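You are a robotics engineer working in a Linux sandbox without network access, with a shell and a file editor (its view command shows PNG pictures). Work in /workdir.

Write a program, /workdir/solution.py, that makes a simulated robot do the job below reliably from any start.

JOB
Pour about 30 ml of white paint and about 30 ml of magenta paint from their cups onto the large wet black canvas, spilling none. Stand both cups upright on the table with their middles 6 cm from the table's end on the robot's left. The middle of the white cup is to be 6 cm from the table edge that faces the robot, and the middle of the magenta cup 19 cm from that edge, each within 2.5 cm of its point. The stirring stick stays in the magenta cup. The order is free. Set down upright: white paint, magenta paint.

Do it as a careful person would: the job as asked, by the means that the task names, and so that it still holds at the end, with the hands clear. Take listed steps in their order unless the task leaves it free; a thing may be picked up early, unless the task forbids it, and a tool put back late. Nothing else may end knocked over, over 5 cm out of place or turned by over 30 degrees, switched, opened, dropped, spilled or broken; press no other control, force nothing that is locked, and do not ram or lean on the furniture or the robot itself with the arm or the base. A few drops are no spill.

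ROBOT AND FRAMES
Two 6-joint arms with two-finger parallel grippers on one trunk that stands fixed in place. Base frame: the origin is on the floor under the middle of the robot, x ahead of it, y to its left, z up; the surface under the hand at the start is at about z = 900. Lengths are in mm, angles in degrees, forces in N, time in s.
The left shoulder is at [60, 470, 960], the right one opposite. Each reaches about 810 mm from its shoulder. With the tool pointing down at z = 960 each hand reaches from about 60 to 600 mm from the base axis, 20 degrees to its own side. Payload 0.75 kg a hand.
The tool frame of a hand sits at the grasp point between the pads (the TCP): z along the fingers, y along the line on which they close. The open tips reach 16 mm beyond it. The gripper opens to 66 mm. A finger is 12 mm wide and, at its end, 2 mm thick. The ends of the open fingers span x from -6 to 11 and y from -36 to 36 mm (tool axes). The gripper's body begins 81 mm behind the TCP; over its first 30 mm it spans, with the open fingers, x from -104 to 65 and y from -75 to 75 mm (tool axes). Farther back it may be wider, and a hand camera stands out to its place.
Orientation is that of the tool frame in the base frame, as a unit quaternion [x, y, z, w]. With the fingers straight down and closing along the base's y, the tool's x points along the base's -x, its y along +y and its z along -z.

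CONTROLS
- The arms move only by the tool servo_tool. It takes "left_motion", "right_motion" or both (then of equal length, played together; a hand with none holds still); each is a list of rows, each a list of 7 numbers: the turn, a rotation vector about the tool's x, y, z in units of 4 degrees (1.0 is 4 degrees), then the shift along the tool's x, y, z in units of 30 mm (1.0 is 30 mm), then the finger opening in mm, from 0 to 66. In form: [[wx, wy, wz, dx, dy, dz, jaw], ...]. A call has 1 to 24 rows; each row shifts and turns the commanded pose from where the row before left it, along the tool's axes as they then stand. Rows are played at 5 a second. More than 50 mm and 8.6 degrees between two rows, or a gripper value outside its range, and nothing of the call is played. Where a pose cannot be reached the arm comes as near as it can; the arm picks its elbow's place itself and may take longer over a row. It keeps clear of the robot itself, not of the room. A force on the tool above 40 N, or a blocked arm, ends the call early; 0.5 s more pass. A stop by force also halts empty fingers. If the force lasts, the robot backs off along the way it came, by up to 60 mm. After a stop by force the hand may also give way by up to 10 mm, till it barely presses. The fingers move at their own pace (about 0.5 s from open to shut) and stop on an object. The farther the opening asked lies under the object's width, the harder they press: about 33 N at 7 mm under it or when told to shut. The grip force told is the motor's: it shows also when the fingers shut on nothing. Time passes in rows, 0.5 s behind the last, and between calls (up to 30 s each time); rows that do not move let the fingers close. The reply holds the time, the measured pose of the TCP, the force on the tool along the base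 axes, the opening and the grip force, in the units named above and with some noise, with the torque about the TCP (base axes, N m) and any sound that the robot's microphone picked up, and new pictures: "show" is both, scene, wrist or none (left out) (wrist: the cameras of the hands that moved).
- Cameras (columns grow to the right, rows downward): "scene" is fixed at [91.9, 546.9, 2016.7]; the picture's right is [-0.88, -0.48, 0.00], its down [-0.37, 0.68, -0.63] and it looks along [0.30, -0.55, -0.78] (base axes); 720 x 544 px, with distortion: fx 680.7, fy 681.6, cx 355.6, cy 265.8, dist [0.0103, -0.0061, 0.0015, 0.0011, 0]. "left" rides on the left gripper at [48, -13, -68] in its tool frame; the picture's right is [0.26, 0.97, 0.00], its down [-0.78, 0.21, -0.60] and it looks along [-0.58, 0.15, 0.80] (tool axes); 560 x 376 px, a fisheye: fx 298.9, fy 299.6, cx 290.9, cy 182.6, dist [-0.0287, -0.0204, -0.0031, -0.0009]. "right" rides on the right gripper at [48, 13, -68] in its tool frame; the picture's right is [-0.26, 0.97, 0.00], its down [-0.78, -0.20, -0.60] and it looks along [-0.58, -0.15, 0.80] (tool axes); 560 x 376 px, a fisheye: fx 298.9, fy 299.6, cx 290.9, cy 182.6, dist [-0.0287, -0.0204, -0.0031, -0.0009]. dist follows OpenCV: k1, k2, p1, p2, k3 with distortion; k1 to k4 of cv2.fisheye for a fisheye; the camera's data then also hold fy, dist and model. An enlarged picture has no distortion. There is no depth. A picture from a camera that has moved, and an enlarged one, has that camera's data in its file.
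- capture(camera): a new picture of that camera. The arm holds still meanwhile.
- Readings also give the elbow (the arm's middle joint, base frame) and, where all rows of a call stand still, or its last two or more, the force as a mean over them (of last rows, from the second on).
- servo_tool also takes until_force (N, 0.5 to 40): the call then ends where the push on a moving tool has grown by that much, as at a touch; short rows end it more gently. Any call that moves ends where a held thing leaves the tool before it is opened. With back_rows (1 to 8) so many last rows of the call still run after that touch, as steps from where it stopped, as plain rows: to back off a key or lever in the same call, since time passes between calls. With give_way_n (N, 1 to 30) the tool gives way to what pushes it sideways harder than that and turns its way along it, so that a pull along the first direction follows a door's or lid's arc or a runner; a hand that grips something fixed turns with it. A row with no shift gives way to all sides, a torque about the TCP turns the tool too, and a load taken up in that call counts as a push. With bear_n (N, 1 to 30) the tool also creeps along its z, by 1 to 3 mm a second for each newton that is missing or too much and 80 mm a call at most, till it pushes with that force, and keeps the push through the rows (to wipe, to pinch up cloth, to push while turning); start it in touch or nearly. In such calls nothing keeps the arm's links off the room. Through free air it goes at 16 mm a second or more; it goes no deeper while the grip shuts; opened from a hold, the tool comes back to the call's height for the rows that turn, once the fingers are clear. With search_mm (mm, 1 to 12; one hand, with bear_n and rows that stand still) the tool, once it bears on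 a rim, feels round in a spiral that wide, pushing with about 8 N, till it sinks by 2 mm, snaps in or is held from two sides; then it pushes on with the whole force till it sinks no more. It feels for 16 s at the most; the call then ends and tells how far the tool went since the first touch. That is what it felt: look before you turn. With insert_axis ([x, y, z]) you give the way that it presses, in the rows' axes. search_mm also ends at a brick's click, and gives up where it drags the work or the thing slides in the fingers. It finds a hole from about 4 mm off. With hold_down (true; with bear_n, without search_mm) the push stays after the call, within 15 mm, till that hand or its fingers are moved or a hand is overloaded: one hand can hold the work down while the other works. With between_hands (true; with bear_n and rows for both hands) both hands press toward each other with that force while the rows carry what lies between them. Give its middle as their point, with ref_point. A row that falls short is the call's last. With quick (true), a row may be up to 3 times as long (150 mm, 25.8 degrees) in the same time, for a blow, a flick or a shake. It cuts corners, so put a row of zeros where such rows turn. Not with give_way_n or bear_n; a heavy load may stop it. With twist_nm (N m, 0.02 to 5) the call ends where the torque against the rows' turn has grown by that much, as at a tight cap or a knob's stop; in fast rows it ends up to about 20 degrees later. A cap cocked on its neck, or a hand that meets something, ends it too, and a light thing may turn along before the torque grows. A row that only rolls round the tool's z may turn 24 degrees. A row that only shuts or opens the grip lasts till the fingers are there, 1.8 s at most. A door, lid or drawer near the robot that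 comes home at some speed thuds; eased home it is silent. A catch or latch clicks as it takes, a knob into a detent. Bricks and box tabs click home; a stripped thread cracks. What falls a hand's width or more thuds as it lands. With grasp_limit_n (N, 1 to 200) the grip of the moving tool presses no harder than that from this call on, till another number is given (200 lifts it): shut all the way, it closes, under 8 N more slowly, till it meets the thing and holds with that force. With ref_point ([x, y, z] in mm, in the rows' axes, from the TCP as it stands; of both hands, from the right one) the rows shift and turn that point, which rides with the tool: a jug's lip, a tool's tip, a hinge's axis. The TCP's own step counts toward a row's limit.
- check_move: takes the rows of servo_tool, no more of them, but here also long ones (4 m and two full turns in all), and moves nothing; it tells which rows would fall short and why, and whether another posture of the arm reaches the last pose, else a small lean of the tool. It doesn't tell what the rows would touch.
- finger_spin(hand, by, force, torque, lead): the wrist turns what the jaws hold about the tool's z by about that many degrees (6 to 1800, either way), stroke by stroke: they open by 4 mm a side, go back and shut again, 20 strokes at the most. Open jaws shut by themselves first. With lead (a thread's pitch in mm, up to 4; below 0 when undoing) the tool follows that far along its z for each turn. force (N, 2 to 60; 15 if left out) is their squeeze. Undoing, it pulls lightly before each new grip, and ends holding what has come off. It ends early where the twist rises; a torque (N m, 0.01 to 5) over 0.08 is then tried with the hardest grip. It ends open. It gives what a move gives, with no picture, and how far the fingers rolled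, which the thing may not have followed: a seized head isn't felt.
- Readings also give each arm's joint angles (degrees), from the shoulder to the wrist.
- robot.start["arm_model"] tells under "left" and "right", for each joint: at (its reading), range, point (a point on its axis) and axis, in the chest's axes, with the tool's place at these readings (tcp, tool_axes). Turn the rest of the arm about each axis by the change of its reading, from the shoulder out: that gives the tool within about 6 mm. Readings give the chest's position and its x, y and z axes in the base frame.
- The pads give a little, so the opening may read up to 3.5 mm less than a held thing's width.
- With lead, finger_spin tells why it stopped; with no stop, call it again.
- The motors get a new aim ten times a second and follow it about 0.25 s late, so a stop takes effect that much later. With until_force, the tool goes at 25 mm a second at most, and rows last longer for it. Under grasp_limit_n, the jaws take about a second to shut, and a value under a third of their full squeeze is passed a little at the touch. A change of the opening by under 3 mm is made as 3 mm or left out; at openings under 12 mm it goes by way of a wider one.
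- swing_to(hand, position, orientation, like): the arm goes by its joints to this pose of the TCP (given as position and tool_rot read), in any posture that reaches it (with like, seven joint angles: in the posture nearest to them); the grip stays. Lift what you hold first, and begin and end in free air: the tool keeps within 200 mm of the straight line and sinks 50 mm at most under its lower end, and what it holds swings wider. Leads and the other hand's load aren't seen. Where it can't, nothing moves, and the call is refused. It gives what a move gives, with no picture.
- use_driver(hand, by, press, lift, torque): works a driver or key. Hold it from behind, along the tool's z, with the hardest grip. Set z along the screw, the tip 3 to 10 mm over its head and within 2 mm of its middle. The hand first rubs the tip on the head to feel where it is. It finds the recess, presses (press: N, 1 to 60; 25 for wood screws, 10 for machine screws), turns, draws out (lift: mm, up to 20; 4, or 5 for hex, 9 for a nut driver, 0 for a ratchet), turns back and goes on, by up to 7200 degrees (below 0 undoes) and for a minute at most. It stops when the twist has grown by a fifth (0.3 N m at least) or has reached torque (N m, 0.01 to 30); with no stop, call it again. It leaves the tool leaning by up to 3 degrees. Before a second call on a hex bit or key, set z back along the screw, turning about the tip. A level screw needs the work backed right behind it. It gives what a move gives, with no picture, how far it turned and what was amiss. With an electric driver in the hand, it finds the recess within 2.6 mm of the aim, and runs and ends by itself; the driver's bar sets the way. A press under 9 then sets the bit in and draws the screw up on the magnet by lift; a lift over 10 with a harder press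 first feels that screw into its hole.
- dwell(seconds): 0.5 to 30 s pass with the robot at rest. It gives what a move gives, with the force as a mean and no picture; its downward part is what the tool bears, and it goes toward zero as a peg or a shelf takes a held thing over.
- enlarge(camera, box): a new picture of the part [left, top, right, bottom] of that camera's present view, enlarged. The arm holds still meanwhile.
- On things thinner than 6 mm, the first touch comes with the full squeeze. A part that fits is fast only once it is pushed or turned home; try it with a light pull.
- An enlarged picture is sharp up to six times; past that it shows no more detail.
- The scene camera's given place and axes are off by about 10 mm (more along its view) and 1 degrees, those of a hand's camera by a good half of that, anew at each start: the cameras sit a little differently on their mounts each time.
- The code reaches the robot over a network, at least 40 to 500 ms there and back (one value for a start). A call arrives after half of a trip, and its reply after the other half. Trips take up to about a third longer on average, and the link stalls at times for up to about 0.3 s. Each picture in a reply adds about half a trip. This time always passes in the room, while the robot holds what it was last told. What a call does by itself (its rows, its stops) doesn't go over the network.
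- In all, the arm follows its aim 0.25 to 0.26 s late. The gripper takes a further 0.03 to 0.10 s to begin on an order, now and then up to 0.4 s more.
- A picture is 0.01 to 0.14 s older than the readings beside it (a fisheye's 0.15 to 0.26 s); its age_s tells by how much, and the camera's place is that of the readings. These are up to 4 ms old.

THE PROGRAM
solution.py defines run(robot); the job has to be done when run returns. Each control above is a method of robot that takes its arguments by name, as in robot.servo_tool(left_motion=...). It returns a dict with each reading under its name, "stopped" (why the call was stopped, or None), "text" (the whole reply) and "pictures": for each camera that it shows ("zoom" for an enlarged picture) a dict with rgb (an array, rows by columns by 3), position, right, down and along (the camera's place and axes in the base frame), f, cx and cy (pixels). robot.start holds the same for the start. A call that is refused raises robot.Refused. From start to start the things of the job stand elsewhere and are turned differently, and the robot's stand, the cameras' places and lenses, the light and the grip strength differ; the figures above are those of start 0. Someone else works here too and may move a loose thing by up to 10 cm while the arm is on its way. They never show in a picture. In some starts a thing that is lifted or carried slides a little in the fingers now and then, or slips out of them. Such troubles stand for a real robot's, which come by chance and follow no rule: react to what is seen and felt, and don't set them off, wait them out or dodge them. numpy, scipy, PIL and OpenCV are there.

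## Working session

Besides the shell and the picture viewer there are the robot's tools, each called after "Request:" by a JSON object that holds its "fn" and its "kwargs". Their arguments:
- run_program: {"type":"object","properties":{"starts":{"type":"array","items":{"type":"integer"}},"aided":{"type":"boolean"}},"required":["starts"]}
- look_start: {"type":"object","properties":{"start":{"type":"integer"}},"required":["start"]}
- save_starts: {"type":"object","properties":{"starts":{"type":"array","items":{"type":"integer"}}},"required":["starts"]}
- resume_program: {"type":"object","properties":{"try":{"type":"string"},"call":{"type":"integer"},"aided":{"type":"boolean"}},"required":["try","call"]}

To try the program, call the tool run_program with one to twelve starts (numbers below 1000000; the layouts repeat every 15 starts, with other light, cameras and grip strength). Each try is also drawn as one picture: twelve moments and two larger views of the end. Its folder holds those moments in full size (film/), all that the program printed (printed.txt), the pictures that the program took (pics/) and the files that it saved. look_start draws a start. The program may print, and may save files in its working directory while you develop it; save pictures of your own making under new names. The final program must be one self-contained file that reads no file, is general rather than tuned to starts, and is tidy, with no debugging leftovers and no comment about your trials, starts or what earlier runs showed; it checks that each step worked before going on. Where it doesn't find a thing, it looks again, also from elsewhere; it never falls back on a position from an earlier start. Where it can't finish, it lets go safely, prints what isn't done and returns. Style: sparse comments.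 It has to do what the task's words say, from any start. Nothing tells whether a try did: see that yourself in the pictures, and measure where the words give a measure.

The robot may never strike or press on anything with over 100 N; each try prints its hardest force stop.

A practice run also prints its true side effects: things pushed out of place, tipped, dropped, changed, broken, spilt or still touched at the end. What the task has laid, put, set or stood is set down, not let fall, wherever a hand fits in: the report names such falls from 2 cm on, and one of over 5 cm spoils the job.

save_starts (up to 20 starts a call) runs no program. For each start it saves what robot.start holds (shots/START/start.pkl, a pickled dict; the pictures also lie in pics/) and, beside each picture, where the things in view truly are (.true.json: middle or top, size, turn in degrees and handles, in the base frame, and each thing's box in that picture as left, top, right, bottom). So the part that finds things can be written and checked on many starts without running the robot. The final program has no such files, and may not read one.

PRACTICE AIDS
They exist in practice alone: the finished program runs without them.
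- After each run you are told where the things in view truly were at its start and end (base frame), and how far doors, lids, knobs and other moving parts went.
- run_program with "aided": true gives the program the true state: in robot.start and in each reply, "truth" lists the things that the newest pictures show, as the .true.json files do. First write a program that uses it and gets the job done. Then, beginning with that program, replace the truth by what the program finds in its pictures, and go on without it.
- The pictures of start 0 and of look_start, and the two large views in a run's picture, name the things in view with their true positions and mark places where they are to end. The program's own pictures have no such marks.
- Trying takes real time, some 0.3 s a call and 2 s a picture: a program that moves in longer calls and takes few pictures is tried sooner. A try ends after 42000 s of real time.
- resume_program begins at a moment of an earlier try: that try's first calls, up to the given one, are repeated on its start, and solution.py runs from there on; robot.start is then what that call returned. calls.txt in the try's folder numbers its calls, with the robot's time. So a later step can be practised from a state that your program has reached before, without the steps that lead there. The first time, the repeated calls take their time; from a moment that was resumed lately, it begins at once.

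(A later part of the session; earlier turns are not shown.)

View /tmp/m0.png

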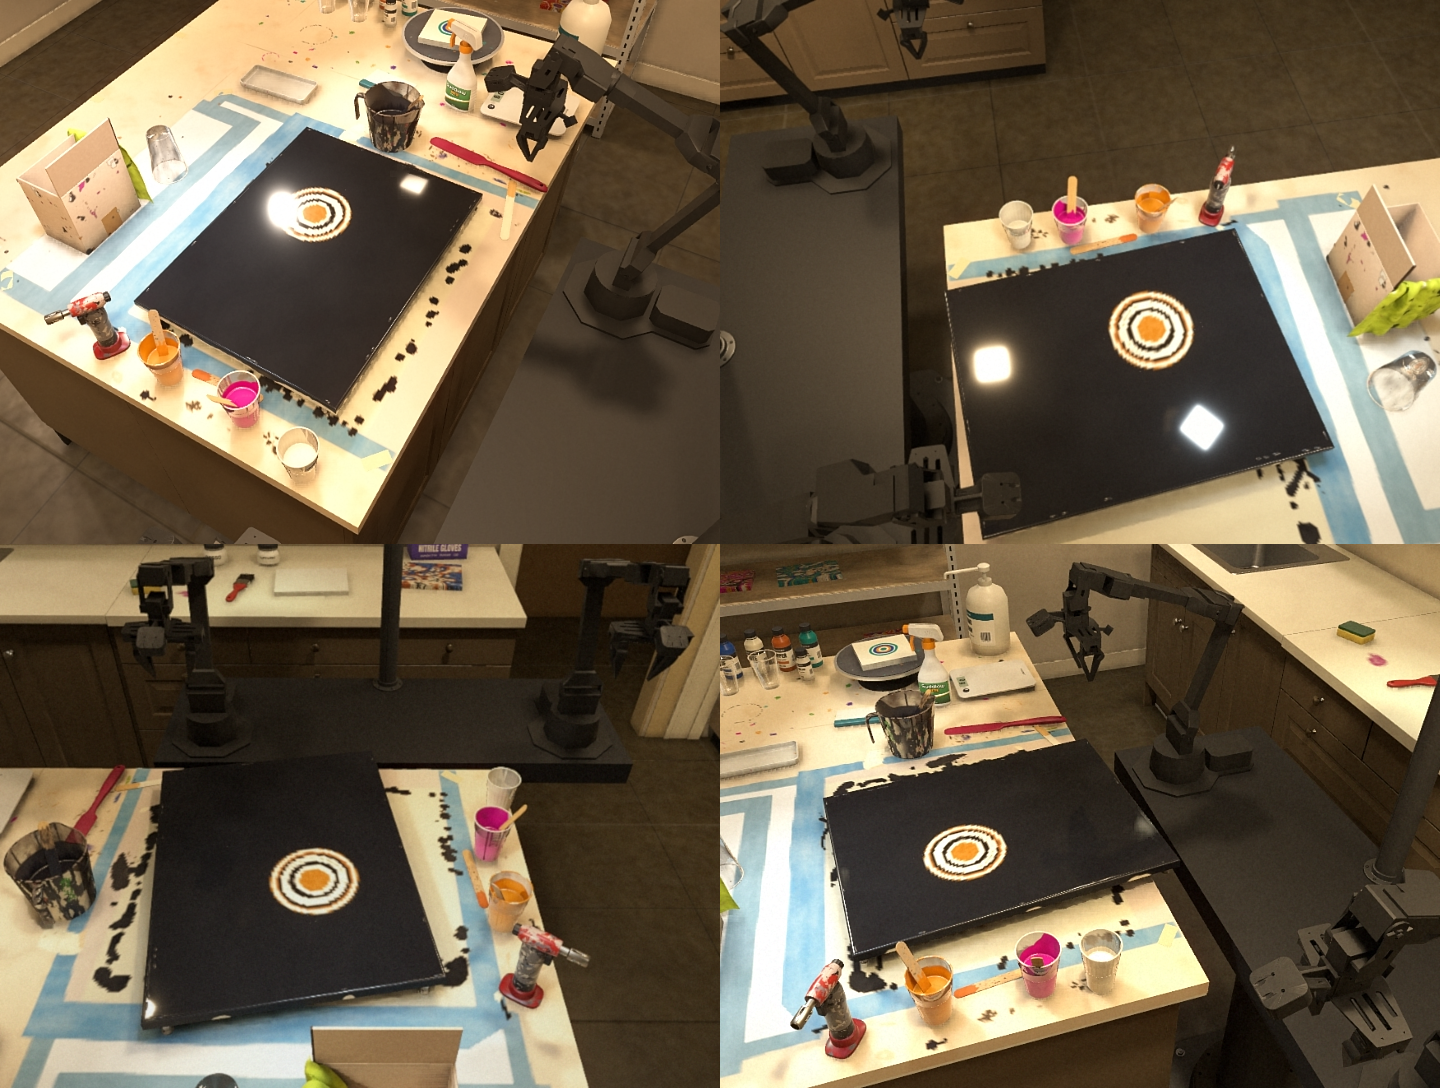

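View /tmp/m4.png

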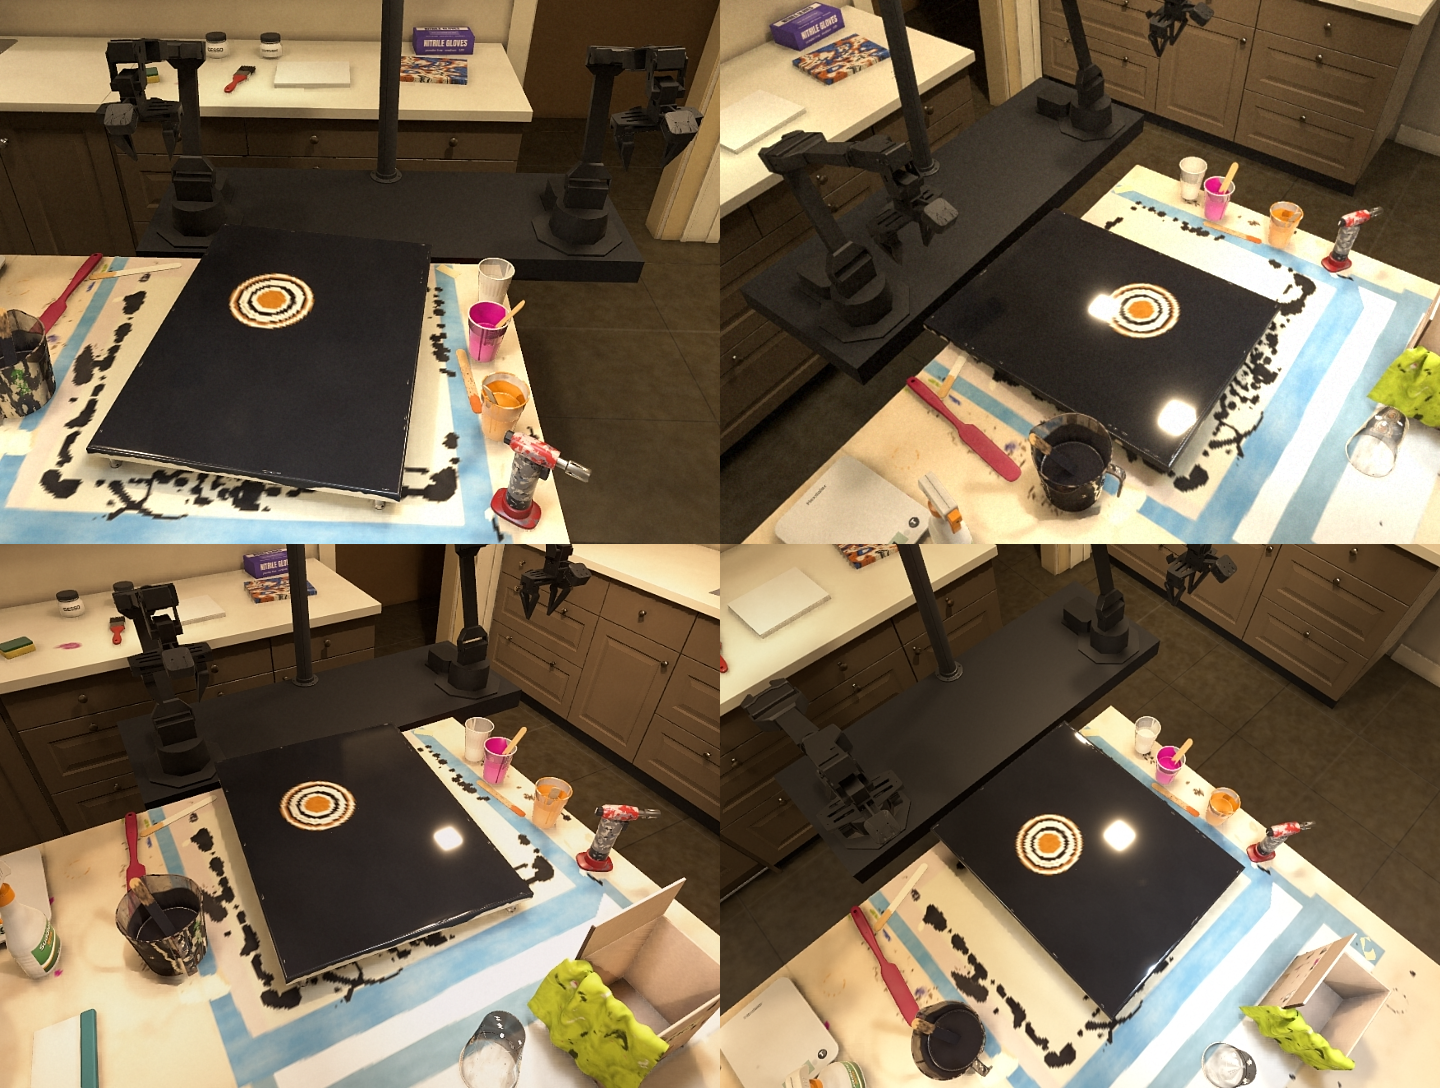

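View /tmp/m8.png

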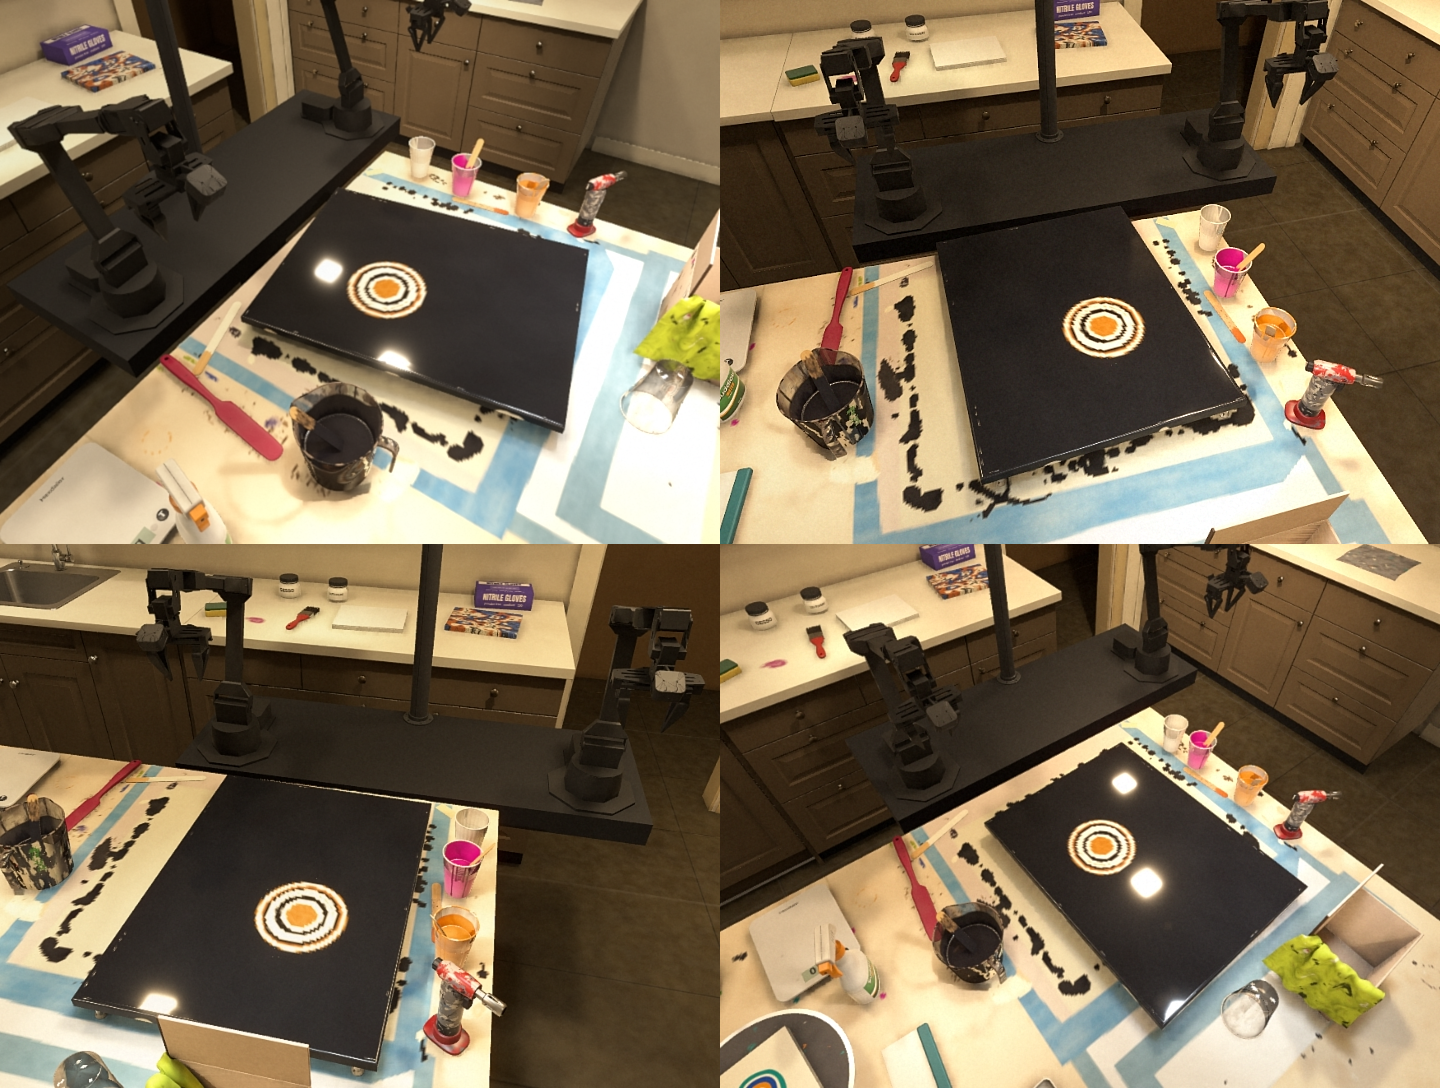

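View /tmp/m12.png

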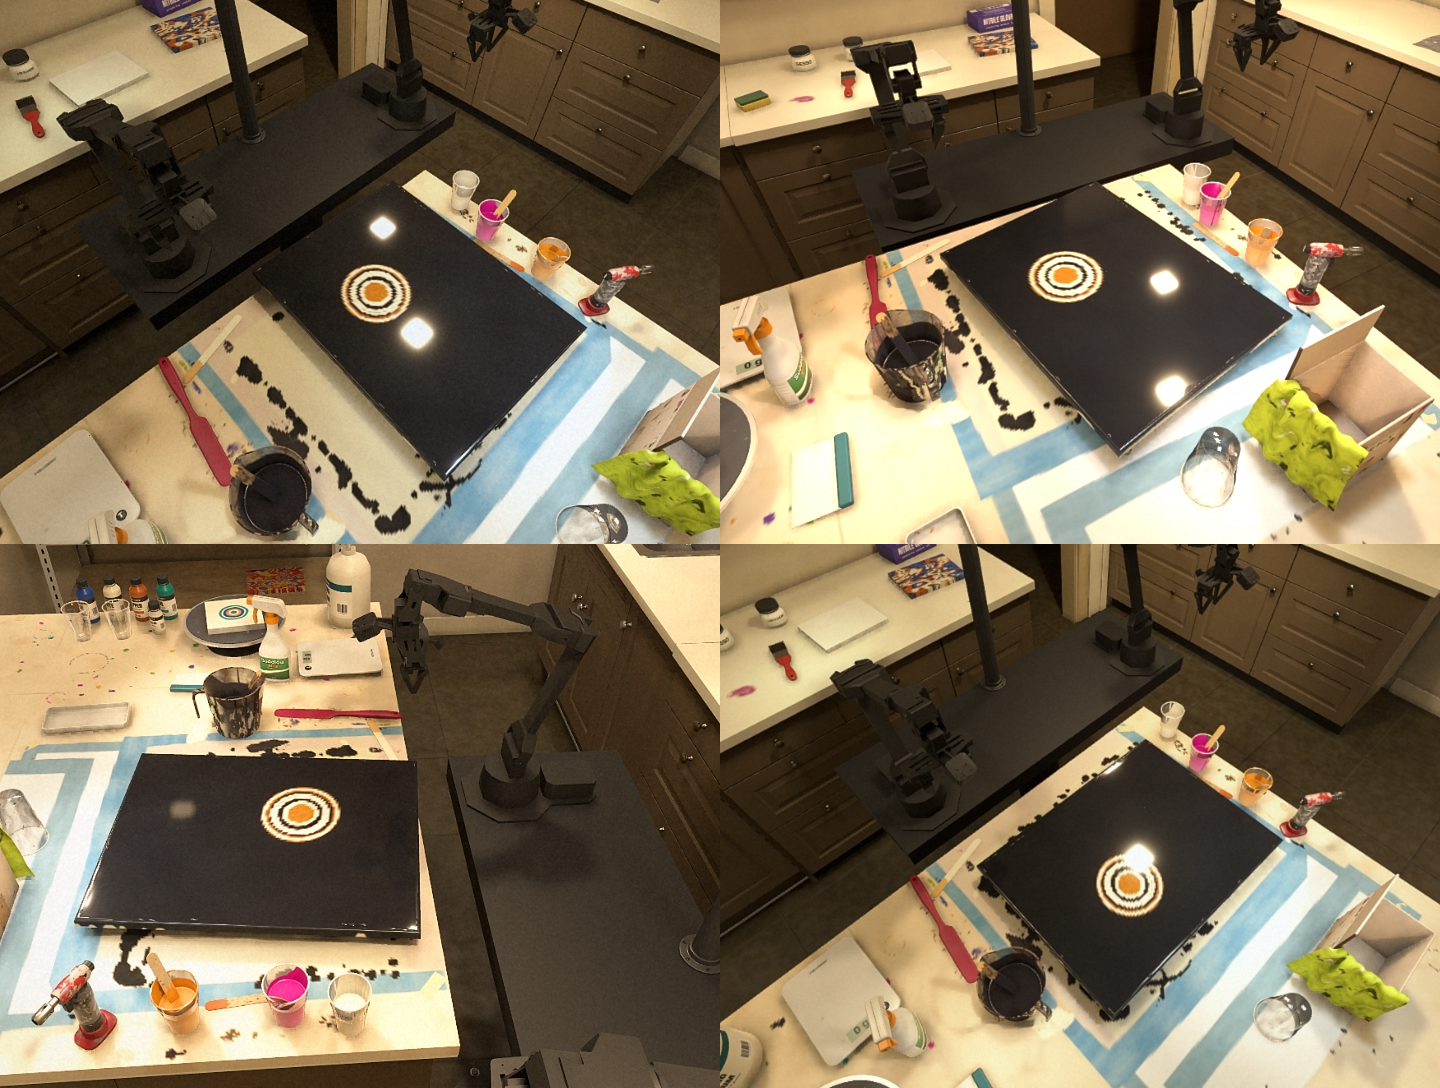

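```bash
mkdir -p /workdir/dev; cd /workdir/dev; cat > kin.py <<'EOF'
import numpy as np, pickle
from scipy.spatial.transform import Rotation as Rot
from scipy.optimize import least_squares
d=pickle.load(open('/workdir/shots/0/start.pkl','rb'))
def fk(q,side='left',pts=False):
    m=d['arm_model'][side]
    R=np.eye(3);t=np.zeros(3);P=[]
    for i in range(7):
        a=np.array(m['axis'][i]);p=np.array(m['point'][i])
        P.append(R@p+t+[0,0,960])
        if np.linalg.norm(a)<.5: continue
        Ri=Rot.from_rotvec(a/np.linalg.norm(a)*np.radians(q[i]-m['at'][i])).as_matrix()
        t=t+R@(p-Ri@p);R=R@Ri
    out=(R@np.array(m['tcp'])+t+[0,0,960],R@np.array(m['tool_axes']).T)
    return out+(P,) if pts else out
def ik(p,R,q0,side='left'):
    m=d['arm_model'][side]
    idx=[0,1,3,4,5,6]
    lo=np.array(m['range'])[idx,0];hi=np.array(m['range'])[idx,1]
    def f(x):
        q=np.zeros(7);q[idx]=x
        pp,RR=fk(q,side)
        return np.r_[pp-p,200*Rot.from_matrix(RR@R.T).as_rotvec()]
    s=least_squares(f,np.clip(np.array(q0,float)[idx],lo+1e-3,hi-1e-3),bounds=(lo,hi))
    q=np.zeros(7);q[idx]=s.x
    return q,np.linalg.norm(s.fun)
def side_R(heading,pitch,up):
    h,p=np.radians([heading,pitch])
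    z=np.array([np.cos(h)*np.cos(p),np.sin(h)*np.cos(p),-np.sin(p)])
    u=np.array([np.cos(h)*np.sin(p),np.sin(h)*np.sin(p),np.cos(p)])
    x=u if up else -u
    return np.c_[x,np.cross(z,x),z]
if __name__=='__main__':
    np.set_printoptions(precision=0,suppress=True)
    rng=np.random.default_rng(0)
    for name,p in [('w',[415,203,950]),('m',[559,116,950]),('m2',[609,216,950]),('gw',[350,180,950]),('pour',[450,0,1030])]:
      for h in (-90,-65,-45):
        for up in (0,1):
            sols=[]
            for k in range(12):
                q,e=ik(np.array(p,float),side_R(h,10,up),[20,20,0,70,rng.uniform(-170,170),rng.uniform(-90,90),rng.uniform(-170,170)])
                if e<2 and not any(np.abs(q-s).max()<3 for s in sols): sols.append(q)
            print(name,h,'up' if up else 'down',sols)
EOF
python3 kin.py
```

```text
w -90 down [array([  11.,   22.,    0.,  118.,   92.,   75., -139.]), array([ 11.,  22.,   0., 118., -88., -75.,  41.])]
w -90 up [array([ 11.,  22.,   0., 118.,  92.,  75.,  41.]), array([  11.,   22.,    0.,  118.,  -88.,  -75., -139.])]
w -65 down [array([ 18.,  13.,   0., 135., -56., -60.,  27.]), array([  18.,   13.,    0.,  135.,  124.,   60., -153.])]
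w -65 up [array([  18.,   13.,    0.,  135.,  -56.,  -60., -153.]), array([ 18.,  13.,   0., 135., 124.,  60.,  27.])]
w -45 down [array([  31.,    9.,    0.,  142.,  162.,   52., -171.]), array([ 31.,   9.,   0., 142., -18., -52.,   9.])]
w -45 up [array([ 31.,   9.,   0., 142., 162.,  52.,   9.]), array([  31.,    9.,    0.,  142.,  -18.,  -52., -171.])]
m -90 down [array([  17.,   46.,    0.,   72.,   89.,   70., -116.]), array([ 18.,  46.,   0.,  72., -91., -70.,  64.])]
m -90 up [array([17., 46.,  0., 72., 89., 70., 64.]), array([  17.,   46.,    0.,   72.,  -91.,  -70., -116.])]
m -65 down [array([ 23.,  34.,   0.,  95., -64., -47.,  45.]), array([  23.,   34.,    0.,   95.,  116.,   47., -135.])]
m -65 up [array([  23.,   34.,    0.,   95.,  -64.,  -47., -135.]), array([ 23.,  34.,   0.,  95., 116.,  47.,  45.])]
m -45 down [array([  31.,   30.,    0.,  103.,  156.,   35., -162.]), array([ 31.,  30.,   0., 103., -25., -35.,  18.])]
m -45 up [array([ 31.,  30.,   0., 103., 156.,  36.,  18.]), array([  31.,   30.,    0.,  103.,  -24.,  -36., -162.])]
m2 -90 down [array([   6.,   52.,    0.,   60.,   83.,   81., -111.]), array([  6.,  52.,   0.,  60., -97., -81.,  69.])]
m2 -90 up [array([   6.,   52.,    0.,   60.,  -97.,  -81., -111.]), array([ 6., 52.,  0., 60., 83., 81., 69.])]
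m2 -65 down [array([  9.,  37.,   0.,  89., -77., -57.,  53.]), array([   9.,   37.,    0.,   89.,  103.,   57., -127.])]
m2 -65 up [array([  9.,  38.,   0.,  89., 103.,  57.,  53.]), array([   9.,   37.,    0.,   89.,  -77.,  -57., -127.])]
m2 -45 down [array([  16.,   31.,    0.,  102.,  133.,   41., -147.]), array([ 16.,  31.,   0., 102., -47., -41.,  33.])]
m2 -45 up [array([  16.,   31.,    0.,  102.,  -47.,  -41., -147.]), array([ 16.,  31.,   0., 102., 133.,  41.,  33.])]
gw -90 down [array([ 18.,  15.,   0., 131., -81., -72.,  34.]), array([  18.,   15.,    0.,  131.,   99.,   72., -146.])]
gw -90 up [array([  18.,   15.,    0.,  131.,  -81.,  -72., -146.]), array([ 18.,  15.,   0., 131.,  99.,  72.,  34.])]
gw -65 down [array([ 28.,   7.,   0., 145., -43., -59.,  19.]), array([  28.,    7.,    0.,  145.,  137.,   59., -161.])]
gw -65 up [array([ 28.,   7.,   0., 145., 137.,  59.,  19.]), array([  28.,    7.,    0.,  145.,  -43.,  -59., -161.])]
gw -45 down [array([ 45.,   4.,   0., 150.,   0., -54.,  -0.])]
gw -45 up []
pour -90 down [array([  35.,   30.,    0.,   84.,   95.,   54., -113.]), array([ 35.,  30.,   0.,  84., -85., -54.,  67.])]
pour -90 up [array([35., 30.,  0., 84., 95., 54., 67.]), array([  35.,   30.,    0.,   84.,  -85.,  -54., -113.])]
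pour -65 down [array([ 44.,  21.,   0.,  99., -49., -29.,  41.]), array([  44.,   21.,    0.,   99.,  131.,   29., -139.])]
pour -65 up [array([ 44.,  21.,   0.,  99., 131.,  29.,  41.]), array([  44.,   21.,    0.,   99.,  -49.,  -29., -139.])]
pour -45 down [array([  53.,   20.,    0.,  101., -160.,   23.,  162.]), array([ 53.,  20.,   0., 101.,  20., -23., -18.])]
pour -45 up [array([ 53.,  20.,   0., 101.,  20., -23., 162.]), array([  53.,   20.,    0.,  101., -160.,   23.,  -18.])]
```

```bash
cd /workdir/dev; cat > lib0.py <<'EOF'
import numpy as np, cv2, pickle
from scipy.spatial.transform import Rotation as Rot, Slerp
np.set_printoptions(precision=1,suppress=True,linewidth=200)

def side_R(heading,pitch):
    h,p=np.radians([heading,pitch])
    z=np.array([np.cos(h)*np.cos(p),np.sin(h)*np.cos(p),-np.sin(p)])
    x=np.array([np.cos(h)*np.sin(p),np.sin(h)*np.sin(p),np.cos(p)])
    return np.c_[x,np.cross(z,x),z]

def project(pic,P):
    P=np.atleast_2d(P)-pic['position']
    c=np.c_[P@pic['right'],P@pic['down'],P@pic['along']]
    x,y=c[:,0]/c[:,2],c[:,1]/c[:,2]
    d=pic.get('dist')
    if pic.get('model')=='fisheye':
        r=np.hypot(c[:,0],c[:,1])+1e-9;t=np.arctan2(r,c[:,2])
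        td=t*(1+d[0]*t**2+d[1]*t**4+d[2]*t**6+d[3]*t**8)
        x,y=c[:,0]/r*td,c[:,1]/r*td
    elif d is not None:
        r2=x*x+y*y;k=1+d[0]*r2+d[1]*r2*r2+d[4]*r2**3
        x,y=x*k+2*d[2]*x*y+d[3]*(r2+2*x*x),y*k+d[2]*(r2+2*y*y)+2*d[3]*x*y
    return np.c_[pic['f']*x+pic['cx'],pic.get('fy',pic['f'])*y+pic['cy']]

class Arm:
    def __init__(s,robot,side='left'):
        s.r=robot;s.side=side;s.take(robot.start);s.cp,s.cR=s.p.copy(),s.R.copy();s.jaw=66.;s.log=[]
        s.scene=robot.start['pictures'].get('scene') if robot.start.get('pictures') else None
    def take(s,o):
        s.o=o;s.p=np.array(o[s.side+'_position'],float);s.R=Rot.from_quat(o[s.side+'_tool_rot']).as_matrix()
    def play(s,poses,jaw=None,**kw):
        if jaw is not None:s.jaw=jaw
        rows=[]
        for p,R in poses:
            rows.append([*(np.degrees(Rot.from_matrix(s.cR.T@R).as_rotvec())/4).tolist(),*(s.cR.T@(p-s.cp)/30).tolist(),float(s.jaw)])
            s.cp,s.cR=np.array(p,float),R
        show=kw.pop('show',None)
        for i in range(0,len(rows),24):
            k=dict(kw)
            if show and i+24>=len(rows):k['show']=show
            s.take(s.r.servo_tool(**{s.side+'_motion':rows[i:i+24]},**k))
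            if s.o['stopped']:print('STOP',s.o['stopped']);break
        return s.o
    def go(s,p,R=None,mm=30,deg=6,hold=0,**kw):
        p=np.array(p,float);R=s.cR if R is None else R
        w=Rot.from_matrix(s.cR.T@R).as_rotvec()
        n=int(max(1,np.ceil(np.linalg.norm(p-s.cp)/mm),np.ceil(np.degrees(np.linalg.norm(w))/deg)))
        poses=[(s.cp+(p-s.cp)*k/n,s.cR@Rot.from_rotvec(w*k/n).as_matrix()) for k in range(1,n+1)]
        return s.play(poses+[poses[-1]]*hold,**kw)
    def tell(s,tag):
        print(tag,'t',s.o['clock'],'p',s.p,'err',s.p-s.cp,'rot',np.degrees(Rot.from_matrix(s.R@s.cR.T).as_rotvec()),'F',s.o[s.side+'_force'],'w',s.o[s.side+'_width'],s.o[s.side+'_grasp_force'],'q',s.o[s.side+'_joint angles'])
    def zoom(s,P,mm):
        u=project(s.scene,P)[0];h=mm*s.scene['f']/np.linalg.norm(np.array(P)-s.scene['position'])
        b=[int(max(0,u[0]-h)),int(max(0,u[1]-h)),int(min(720,u[0]+h)),int(min(544,u[1]+h))]
        return s.r.enlarge(camera='scene',box=b)

def thing(o,name):
    t=o['truth']
    t=t['things'] if isinstance(t,dict) else t
    for x in t:
        if x['name']==name:return x
EOF
cat > p1.py <<'EOF'
def run(robot):
    print(robot.start['truth'])
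    a=Arm(robot)
    w=np.array(thing(robot.start,'white paint cup')['centre']);m=np.array(thing(robot.start,'magenta paint cup')['centre'])
    o=a.zoom((w+m)/2,150);print(o['text']);print({k:(v if k!='rgb' else v.shape) for k,v in o['pictures']['zoom'].items()})
    a.zoom(w,65);a.zoom(m+[0,0,20],80)
    a.go([420,400,1160],side_R(-90,85));a.tell('yaw')
    for i in range(3):
        a.go(a.cp);a.tell('still')
    a.go([480,300,1130],side_R(-90,45),hold=2,show='both');a.tell('view');print(a.o['text'])
    for i in range(2):
        a.go(a.cp);a.tell('still')
    a.go([w[0],w[1]+150,1030],side_R(-90,15),hold=2,show='both');a.tell('view2')
    a.zoom(a.p+[0,40,0],200)
    a.go([w[0],w[1]+90,960],side_R(-90,10),hold=2,show='both');a.tell('view3')
    a.zoom(a.p+[0,0,0],170)
    o=robot.enlarge(camera='left',box=[140,60,420,300]);print({k:(v if k!='rgb' else v.shape) for k,v in o['pictures']['zoom'].items()})
EOF
cat lib0.py p1.py > ../solution.py
```

```text
(no output)
```

Request:
{"fn": "run_program", "kwargs": {"starts": [0], "aided": true}}

```text
start 0: the program ran to its end; ended at 14 s after 15 calls; force stops 0; side effects: none; picture: runs/002_start0/film.png
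truly, at the start (base frame, mm): white paint cup middle [415.0, 203.0, 948.0], turned -62.0 degrees; large wet canvas middle [635.0, -211.0, 925.0], turned -91.0 degrees; island top middle [879.0, -491.0, 881.0], turned 90.0 degrees; magenta paint cup middle [559.0, 166.0, 947.0], turned 90.0 degrees; white-dipped stirring stick middle [339.0, -539.0, 901.0], turned -75.0 degrees; silicone spatula middle [440.0, -654.0, 907.0], turned -8.0 degrees; magenta-dipped stirring stick middle [564.0, 183.0, 971.0], turned 75.0 degrees; navy-dipped stirring stick middle [670.0, -632.0, 971.0], turned -157.0 degrees
truly, at the end (base frame, mm): white paint cup middle [415.0, 203.0, 948.0], turned -62.0 degrees; large wet canvas middle [635.0, -211.0, 925.0], turned -91.0 degrees; island top middle [879.0, -491.0, 881.0], turned 90.0 degrees; magenta paint cup middle [559.0, 166.0, 947.0], turned 90.0 degrees; magenta-dipped stirring stick middle [564.0, 183.0, 971.0], turned 75.0 degrees; white-dipped stirring stick middle [339.0, -539.0, 901.0], turned -75.0 degrees; copper-dipped stirring stick middle [625.0, 133.0, 901.0], turned -174.0 degrees; silicone spatula middle [440.0, -654.0, 907.0], turned -8.0 degrees; gold paint cup middle [731.0, 166.0, 948.0], turned 90.0 degrees; gold-dipped stirring stick middle [743.0, 153.0, 971.0], turned -48.0 degrees; navy-dipped stirring stick middle [670.0, -632.0, 971.0], turned -157.0 degrees
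truly, parts that move: torch gas knob turns from 0 (shut) to 90 (open) degrees: 0 at the start, 0 to 0 on the way, 0 at the end; torch igniter button slides from 0 (shut) to 6 (open) mm: -0 at the start, -0 to -0 on the way, -0 at the end
, -0.6, -0.8]), 'f': 2185.4, 'cx': 692.6, 'cy': -253.7, 'age_s': 0.104, 'rgb': (546, 720, 3)}
yaw t 3.8 p [ 418.7  402.2 1160. ] err [-1.3  2.2  0. ] rot [ 0.4 -0.1 -0.1] F [-13.4, 2.6, -11.9] w 66.0 0.1 q [8.2, 4.1, 0.0, 65.6, 4.9, 109.5, 99.8]
still t 4.6 p [ 419.   402.1 1160.2] err [-1.   2.1  0.2] rot [ 0.4 -0.1 -0.1] F [-13.5, 2.6, -11.7] w 66.0 0.0 q [8.2, 4.1, 0.0, 65.5, 4.9, 109.5, 99.9]
still t 5.3 p [ 419.1  402.  1160.3] err [-0.9  2.   0.3] rot [ 0.4 -0.1 -0.1] F [-12.3, 2.8, -10.3] w 66.0 0.0 q [8.2, 4.2, 0.0, 65.4, 4.9, 109.6, 99.9]
still t 6.1 p [ 419.1  402.  1160.4] err [-0.9  2.   0.4] rot [ 0.4 -0.1 -0.1] F [-12.8, 1.5, -11.3] w 66.0 0.0 q [8.2, 4.2, 0.0, 65.4, 4.9, 109.6, 99.9]
view t 8.5 p [ 479.6  299.4 1131.7] err [-0.4 -0.6  1.7] rot [0.5 0.1 0. ] F [-3.5, 0.0, 1.3] w 66.0 0.0 q [4.2, 12.5, 0.0, 71.0, 44.3, 91.8, 97.6]
clock: 8.5
left_position: [479.6, 299.4, 1131.7]
left_tool_rot: [0.655, -0.654, 0.267, 0.268]
left_force: [-3.5, 0.0, 1.3]
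left_mean force: [-1.45, -0.16, 3.69]
left_torque: [0.21, 0.1, -0.09]
left_width: 66.0
left_grasp_force: 0.0
left_joint angles: [4.2, 12.5, 0.0, 71.0, 44.3, 91.8, 97.6]
left_elbow: [183.1, 461.0, 1239.9]
right_position: [300.4, -469.8, 1158.2]
right_tool_rot: [0.002, 1.0, 0.0, -0.004]
right_force: [1.0, 0.3, 0.6]
right_mean force: [0.25, -0.84, 0.74]
right_torque: [0.07, 0.0, -0.02]
right_width: 66.0
right_grasp_force: 0.0
right_joint angles: [0.0, -19.2, 0.0, 90.8, 0.0, 108.9, 0.1]
right_elbow: [17.0, -470.1, 1263.2]
left joints allow a turn about the tool's z of: [270.0, -70.0]
chest position: [0.2, -0.0, 959.9]
chest axes: [[1.0, 0.0, 0.0], [0.0, 1.0, 0.0], [0.0, 0.0, 1.0]]
still t 9.4 p [ 479.6  299.5 1131.6] err [-0.4 -0.5  1.6] rot [ 0.5  0.  -0.1] F [1.1, -0.7, 4.1] w 66.0 0.1 q [4.2, 12.5, 0.0, 71.0, 44.3, 91.8, 97.6]
still t 10.1 p [ 479.6  299.5 1131.4] err [-0.4 -0.5  1.4] rot [0.5 0.1 0. ] F [-3.1, -0.2, 1.8] w 66.0 0.0 q [4.2, 12.5, 0.0, 71.0, 44.3, 91.8, 97.6]
view2 t 12.1 p [ 415.6  352.1 1032.5] err [ 0.6 -0.9  2.5] rot [ 0.7 -0.3 -0.1] F [0.7, -1.6, 5.4] w 66.0 0.1 q [-11.8, 9.6, 0.0, 112.4, 70.5, 91.4, 55.7]
view3 t 14.0 p [417.9 294.2 963.6] err [2.9 1.2 3.6] rot [ 0.2 -0.4 -0.1] F [1.4, 2.2, 4.3] w 66.0 0.0 q [-3.3, 19.9, 0.0, 118.2, 80.7, 84.7, 41.6]
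{'position': array([ 429. ,  351.6, 1022.7]), 'right': array([-1. , -0. ,  0.2]), 'down': array([-0.2,  0.7, -0.7]), 'along': array([-0.1, -0.7, -0.7]), 'f': 507.3, 'cx': 306.2, 'cy': 285.8, 'age_s': 0.222, 'rgb': (560, 560, 3)}
```

```bash
cd /workdir/runs/002_start0; ls . pics film; head -c 1500 printed.txt; cat calls.txt | cut -c1-150
cat > /workdir/dev/mont.py <<'EOF'
import sys
from PIL import Image, ImageDraw
def mont(files,out,cols=3,w=560):
    ims=[Image.open(f).convert('RGB') for f in files]
    ims=[i.resize((w,int(i.height*w/i.width)),Image.LANCZOS) for i in ims]
    rows=[ims[i:i+cols] for i in range(0,len(ims),cols)]
    H=sum(max(i.height for i in r) for r in rows)
    M=Image.new('RGB',(w*cols,H));y=0;k=0
    for r in rows:
        for j,i in enumerate(r):
            M.paste(i,(j*w,y));ImageDraw.Draw(M).text((j*w+3,y+3),'/'.join(files[k].split('/')[-3:]).replace('/pics',''),fill=(0,255,0));k+=1
        y+=max(i.height for i in r)
    M.save(out)
if __name__=='__main__':
    mont(sys.argv[4:],sys.argv[1],int(sys.argv[2]),int(sys.argv[3]))
EOF
python3 /workdir/dev/mont.py /tmp/a.png 3 560 $(ls pics/*zoom*.png pics/*left*.png)
```

```text
.:
calls.txt
film
film.png
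pics
printed.txt
solution.py

film:
00_0s.png
01_0s.png
02_5s.png
03_5s.png
04_9s.png
05_9s.png
06_12s.png
07_12s.png
08_14s.png
09_14s.png
10_14s.png
11_14s.png

pics:
000_left.json
000_left.png
000_right.json
000_right.png
000_scene.json
000_scene.png
001_zoom.json
001_zoom.png
002_zoom.json
002_zoom.png
003_zoom.json
003_zoom.png
009_left.json
009_left.png
009_scene.json
009_scene.png
012_left.json
012_left.png
012_scene.json
012_scene.png
013_zoom.json
013_zoom.png
014_left.json
014_left.png
014_scene.json
014_scene.png
015_zoom.json
015_zoom.png
016_zoom.json
016_zoom.png
[{'name': 'white paint cup', 'centre': [415.0, 203.0, 948.0], 'size': [66.0, 66.0, 96.0], 'yaw': -62.0, 'tilt': 0, 'foot_top_z': [900.0, 996.0]}, {'name': 'large wet canvas', 'centre': [635.0, -211.0, 925.0], 'size': [610.0, 466.0, 50.0], 'yaw': -91.0, 'tilt': 0, 'foot_top_z': [900.0, 950.0]}, {'name': 'island top', 'centre': [879.0, -491.0, 881.0], 'size': [1458.0, 1182.0, 38.0], 'yaw': 90.0, 'tilt': 0, 'foot_top_z': [862.0, 900.0]}, {'name': 'magenta paint cup', 'centre': [559.0, 166.0, 947.0], 'size': [72.0, 72.0, 94.0], 'yaw': 90.0, 'tilt': 0, 'foot_top_z': [900.0, 994.0]}, {'name': 'white-dipped stirring stick', 'centre': [339.0, -539.0, 901.0], 'size': [190.0, 19.0, 2.0], 'yaw': -75.0, 'tilt': 0, 'foot_top_z': [900.0, 902.0]}, {'name': 'silicone spatula', 'centre': [440.0, -654.0, 907.0], 'size': [316.0, 37.0, 14.0], 'yaw': -8.0, 'tilt': 0, 'foot_top_z': [900.0, 914.0]}, {'name': 'magenta-dipped stirring stick', 'centre': [564.0, 183.0, 971.0], 'size': [150.0, 18.0, 2.0], 'yaw': 75.0, 'tilt': 62, 'foot_top_z': [904.0, 1037.0]}, {'name': 'navy-dipped stirring stick', 'centre': [670.0, -632.0, 971.0], 'size': [176.0, 19.0, 2.0], 'yaw': -157.0, 'tilt': 49, 'foot_top_z': [904.0, 1037.0]}]
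3.21 times; it has an f, cx and cy of its own
{'position': array([  91.9,  546.9, 2016.7]), 'right': array([-0.9, -0.5,  0. ]), 'down': array([-0.4,  0.7, -0.6]), 'along': array([ 0.3, -0.6, -0.8]), 'f': 2185.4, 'cx': 692.6, 'cy': -253.7, 'age_s': 0.104, 'rgb': (546, 720, 3)}
yaw t 3.8 p [1 0.1 s enlarge
2 0.1 s enlarge
3 0.2 s enlarge
4 3.8 s servo_tool
5 4.6 s servo_tool
6 5.3 s servo_tool
7 6.1 s servo_tool
8 8.5 s servo_tool
9 9.4 s servo_tool
10 10.1 s servo_tool
11 12.1 s servo_tool
12 12.2 s enlarge
13 14.0 s servo_tool
14 14.1 s enlarge
15 14.1 s enlarge
```

View /tmp/a.png

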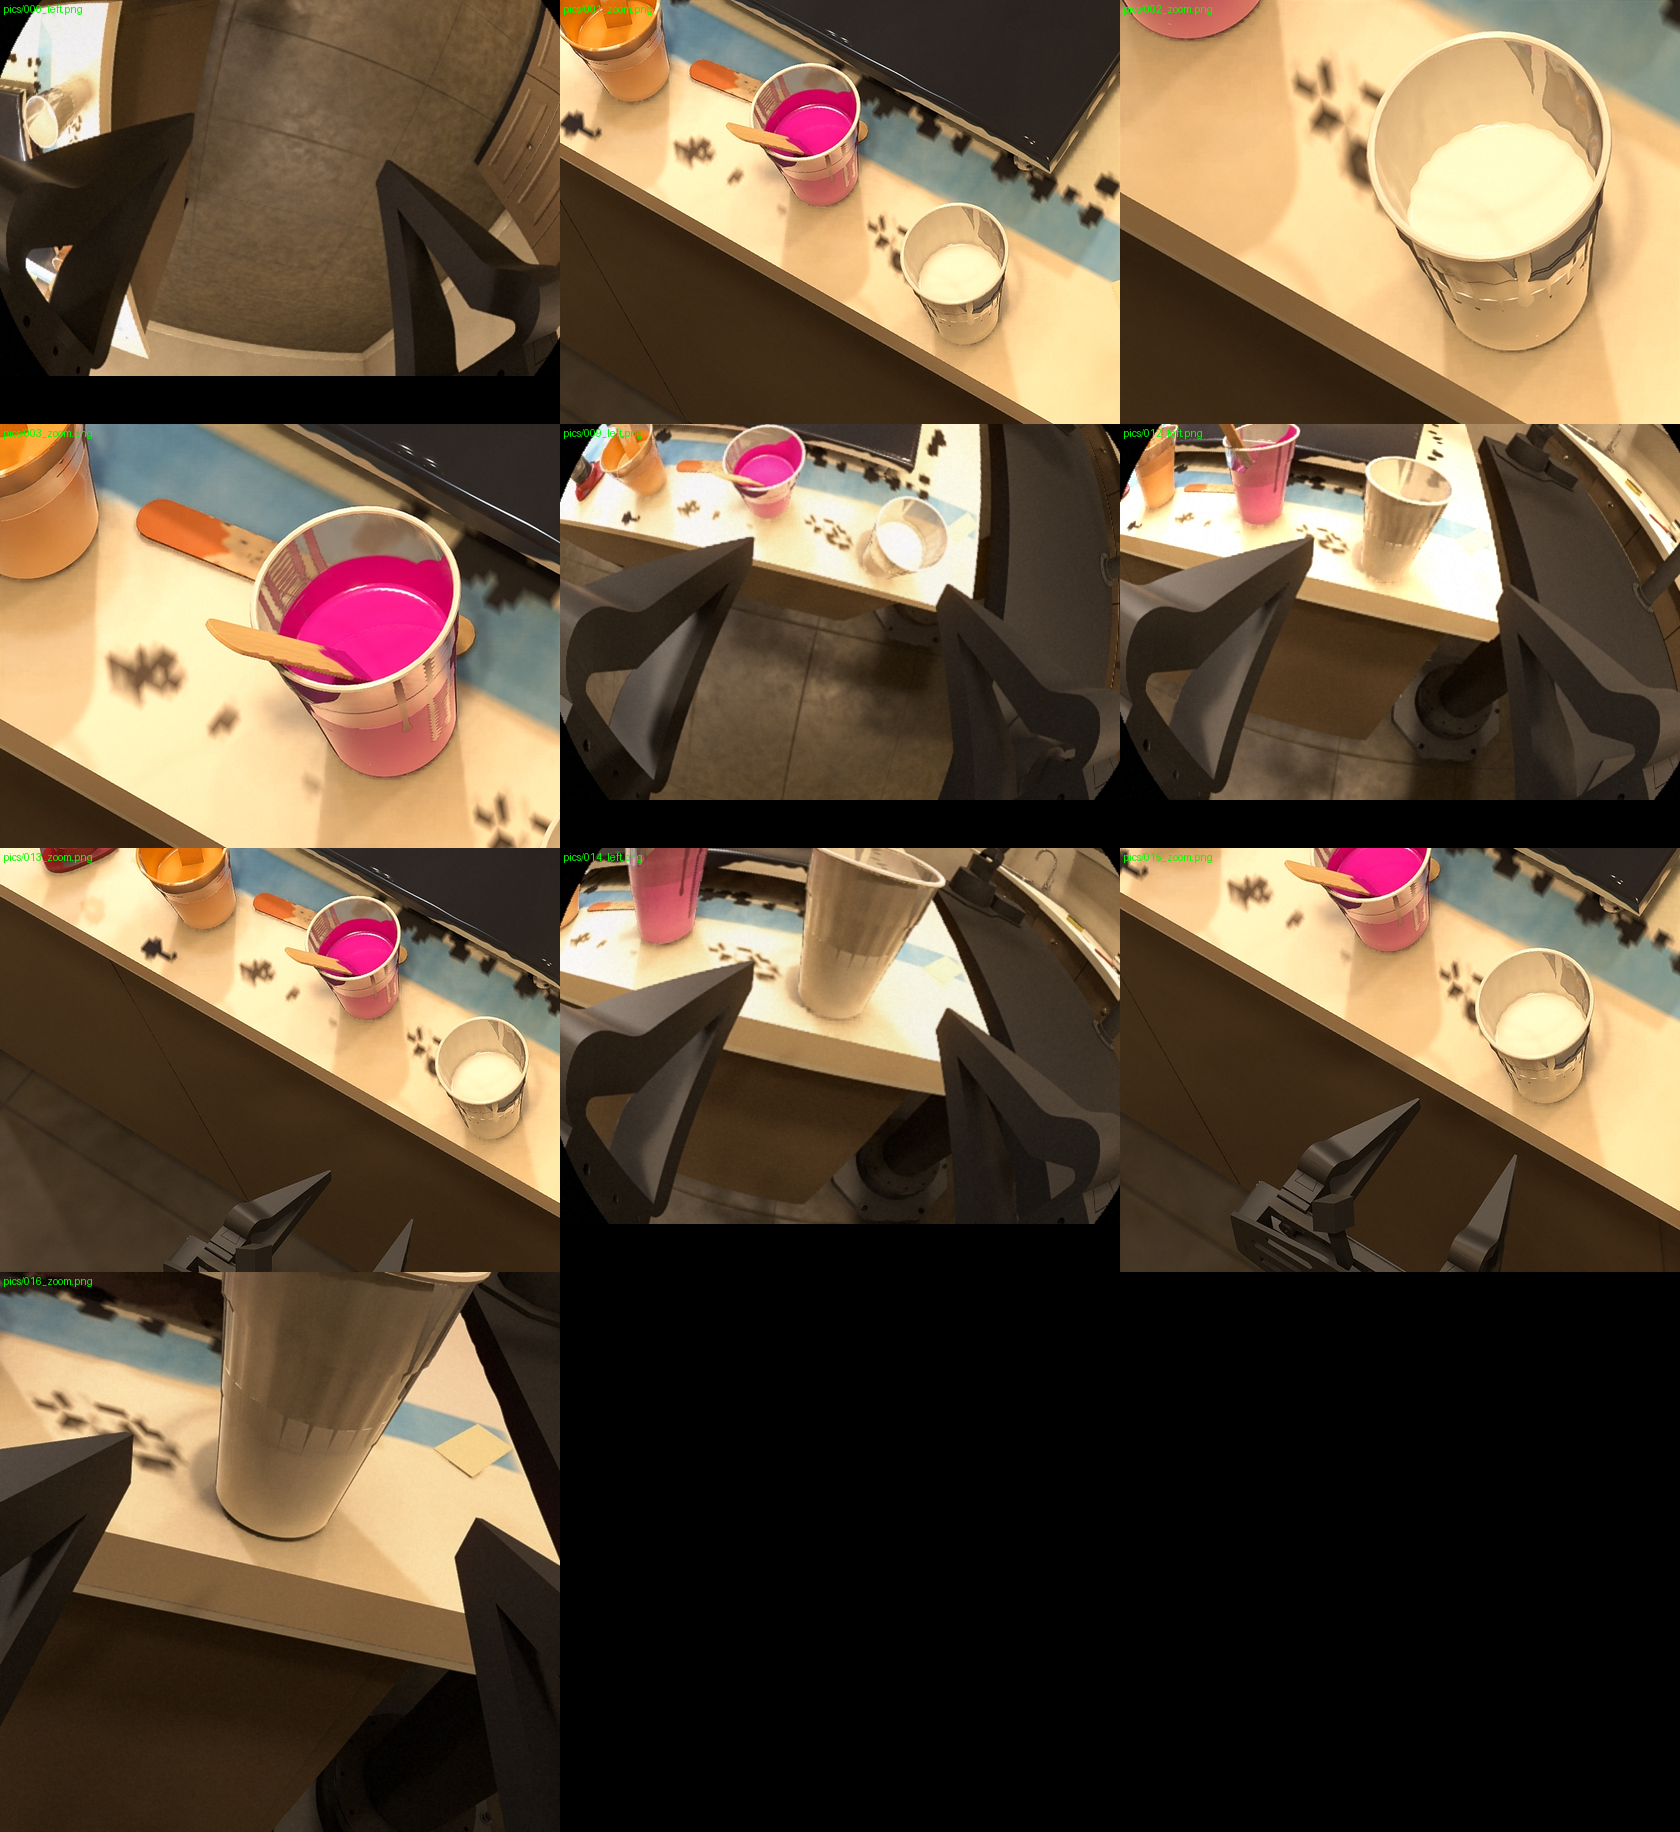

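```bash
cd /workdir/dev; cat > ov.py <<'EOF'
from lib0 import *
import json
def load(f):
    p=json.load(open(f+'.json'))
    for k in ('position','right','down','along','dist'):
        if k in p and p[k] is not None:p[k]=np.array(p[k],float)
    p['rgb']=cv2.imread(f+'.png')[:,:,::-1].copy()
    return p
def circ(c,r,z,n=60):
    t=np.linspace(0,2*np.pi,n)
    return np.c_[c[0]+r*np.cos(t),c[1]+r*np.sin(t),np.full(n,z)]
def draw(im,u,col=(0,255,0),s=1):
    cv2.polylines(im,[np.round(((u+.5)*s-.5)*16).astype(np.int32)],False,col,1,cv2.LINE_AA,4)
if __name__=='__main__':
    out=[]
    for n in ['009_left','012_left','014_left']:
        p=load('/workdir/runs/002_start0/pics/'+n);im=p['rgb'].copy()
        for c,r,h,rb in [((415,203),33,96,23),((559,166),36,94,25)]:
            draw(im,project(p,circ(c,r,900+h)));draw(im,project(p,circ(c,rb,900)))
        draw(im,project(p,np.linspace([288,238,900],[800,238,900],40)));draw(im,project(p,np.linspace([288,238,900],[288,-200,900],40)))
        out.append(im)
    cv2.imwrite('/tmp/a.png',np.hstack(out)[:,:,::-1])
EOF
python3 ov.py
```

```text
(no output)
```

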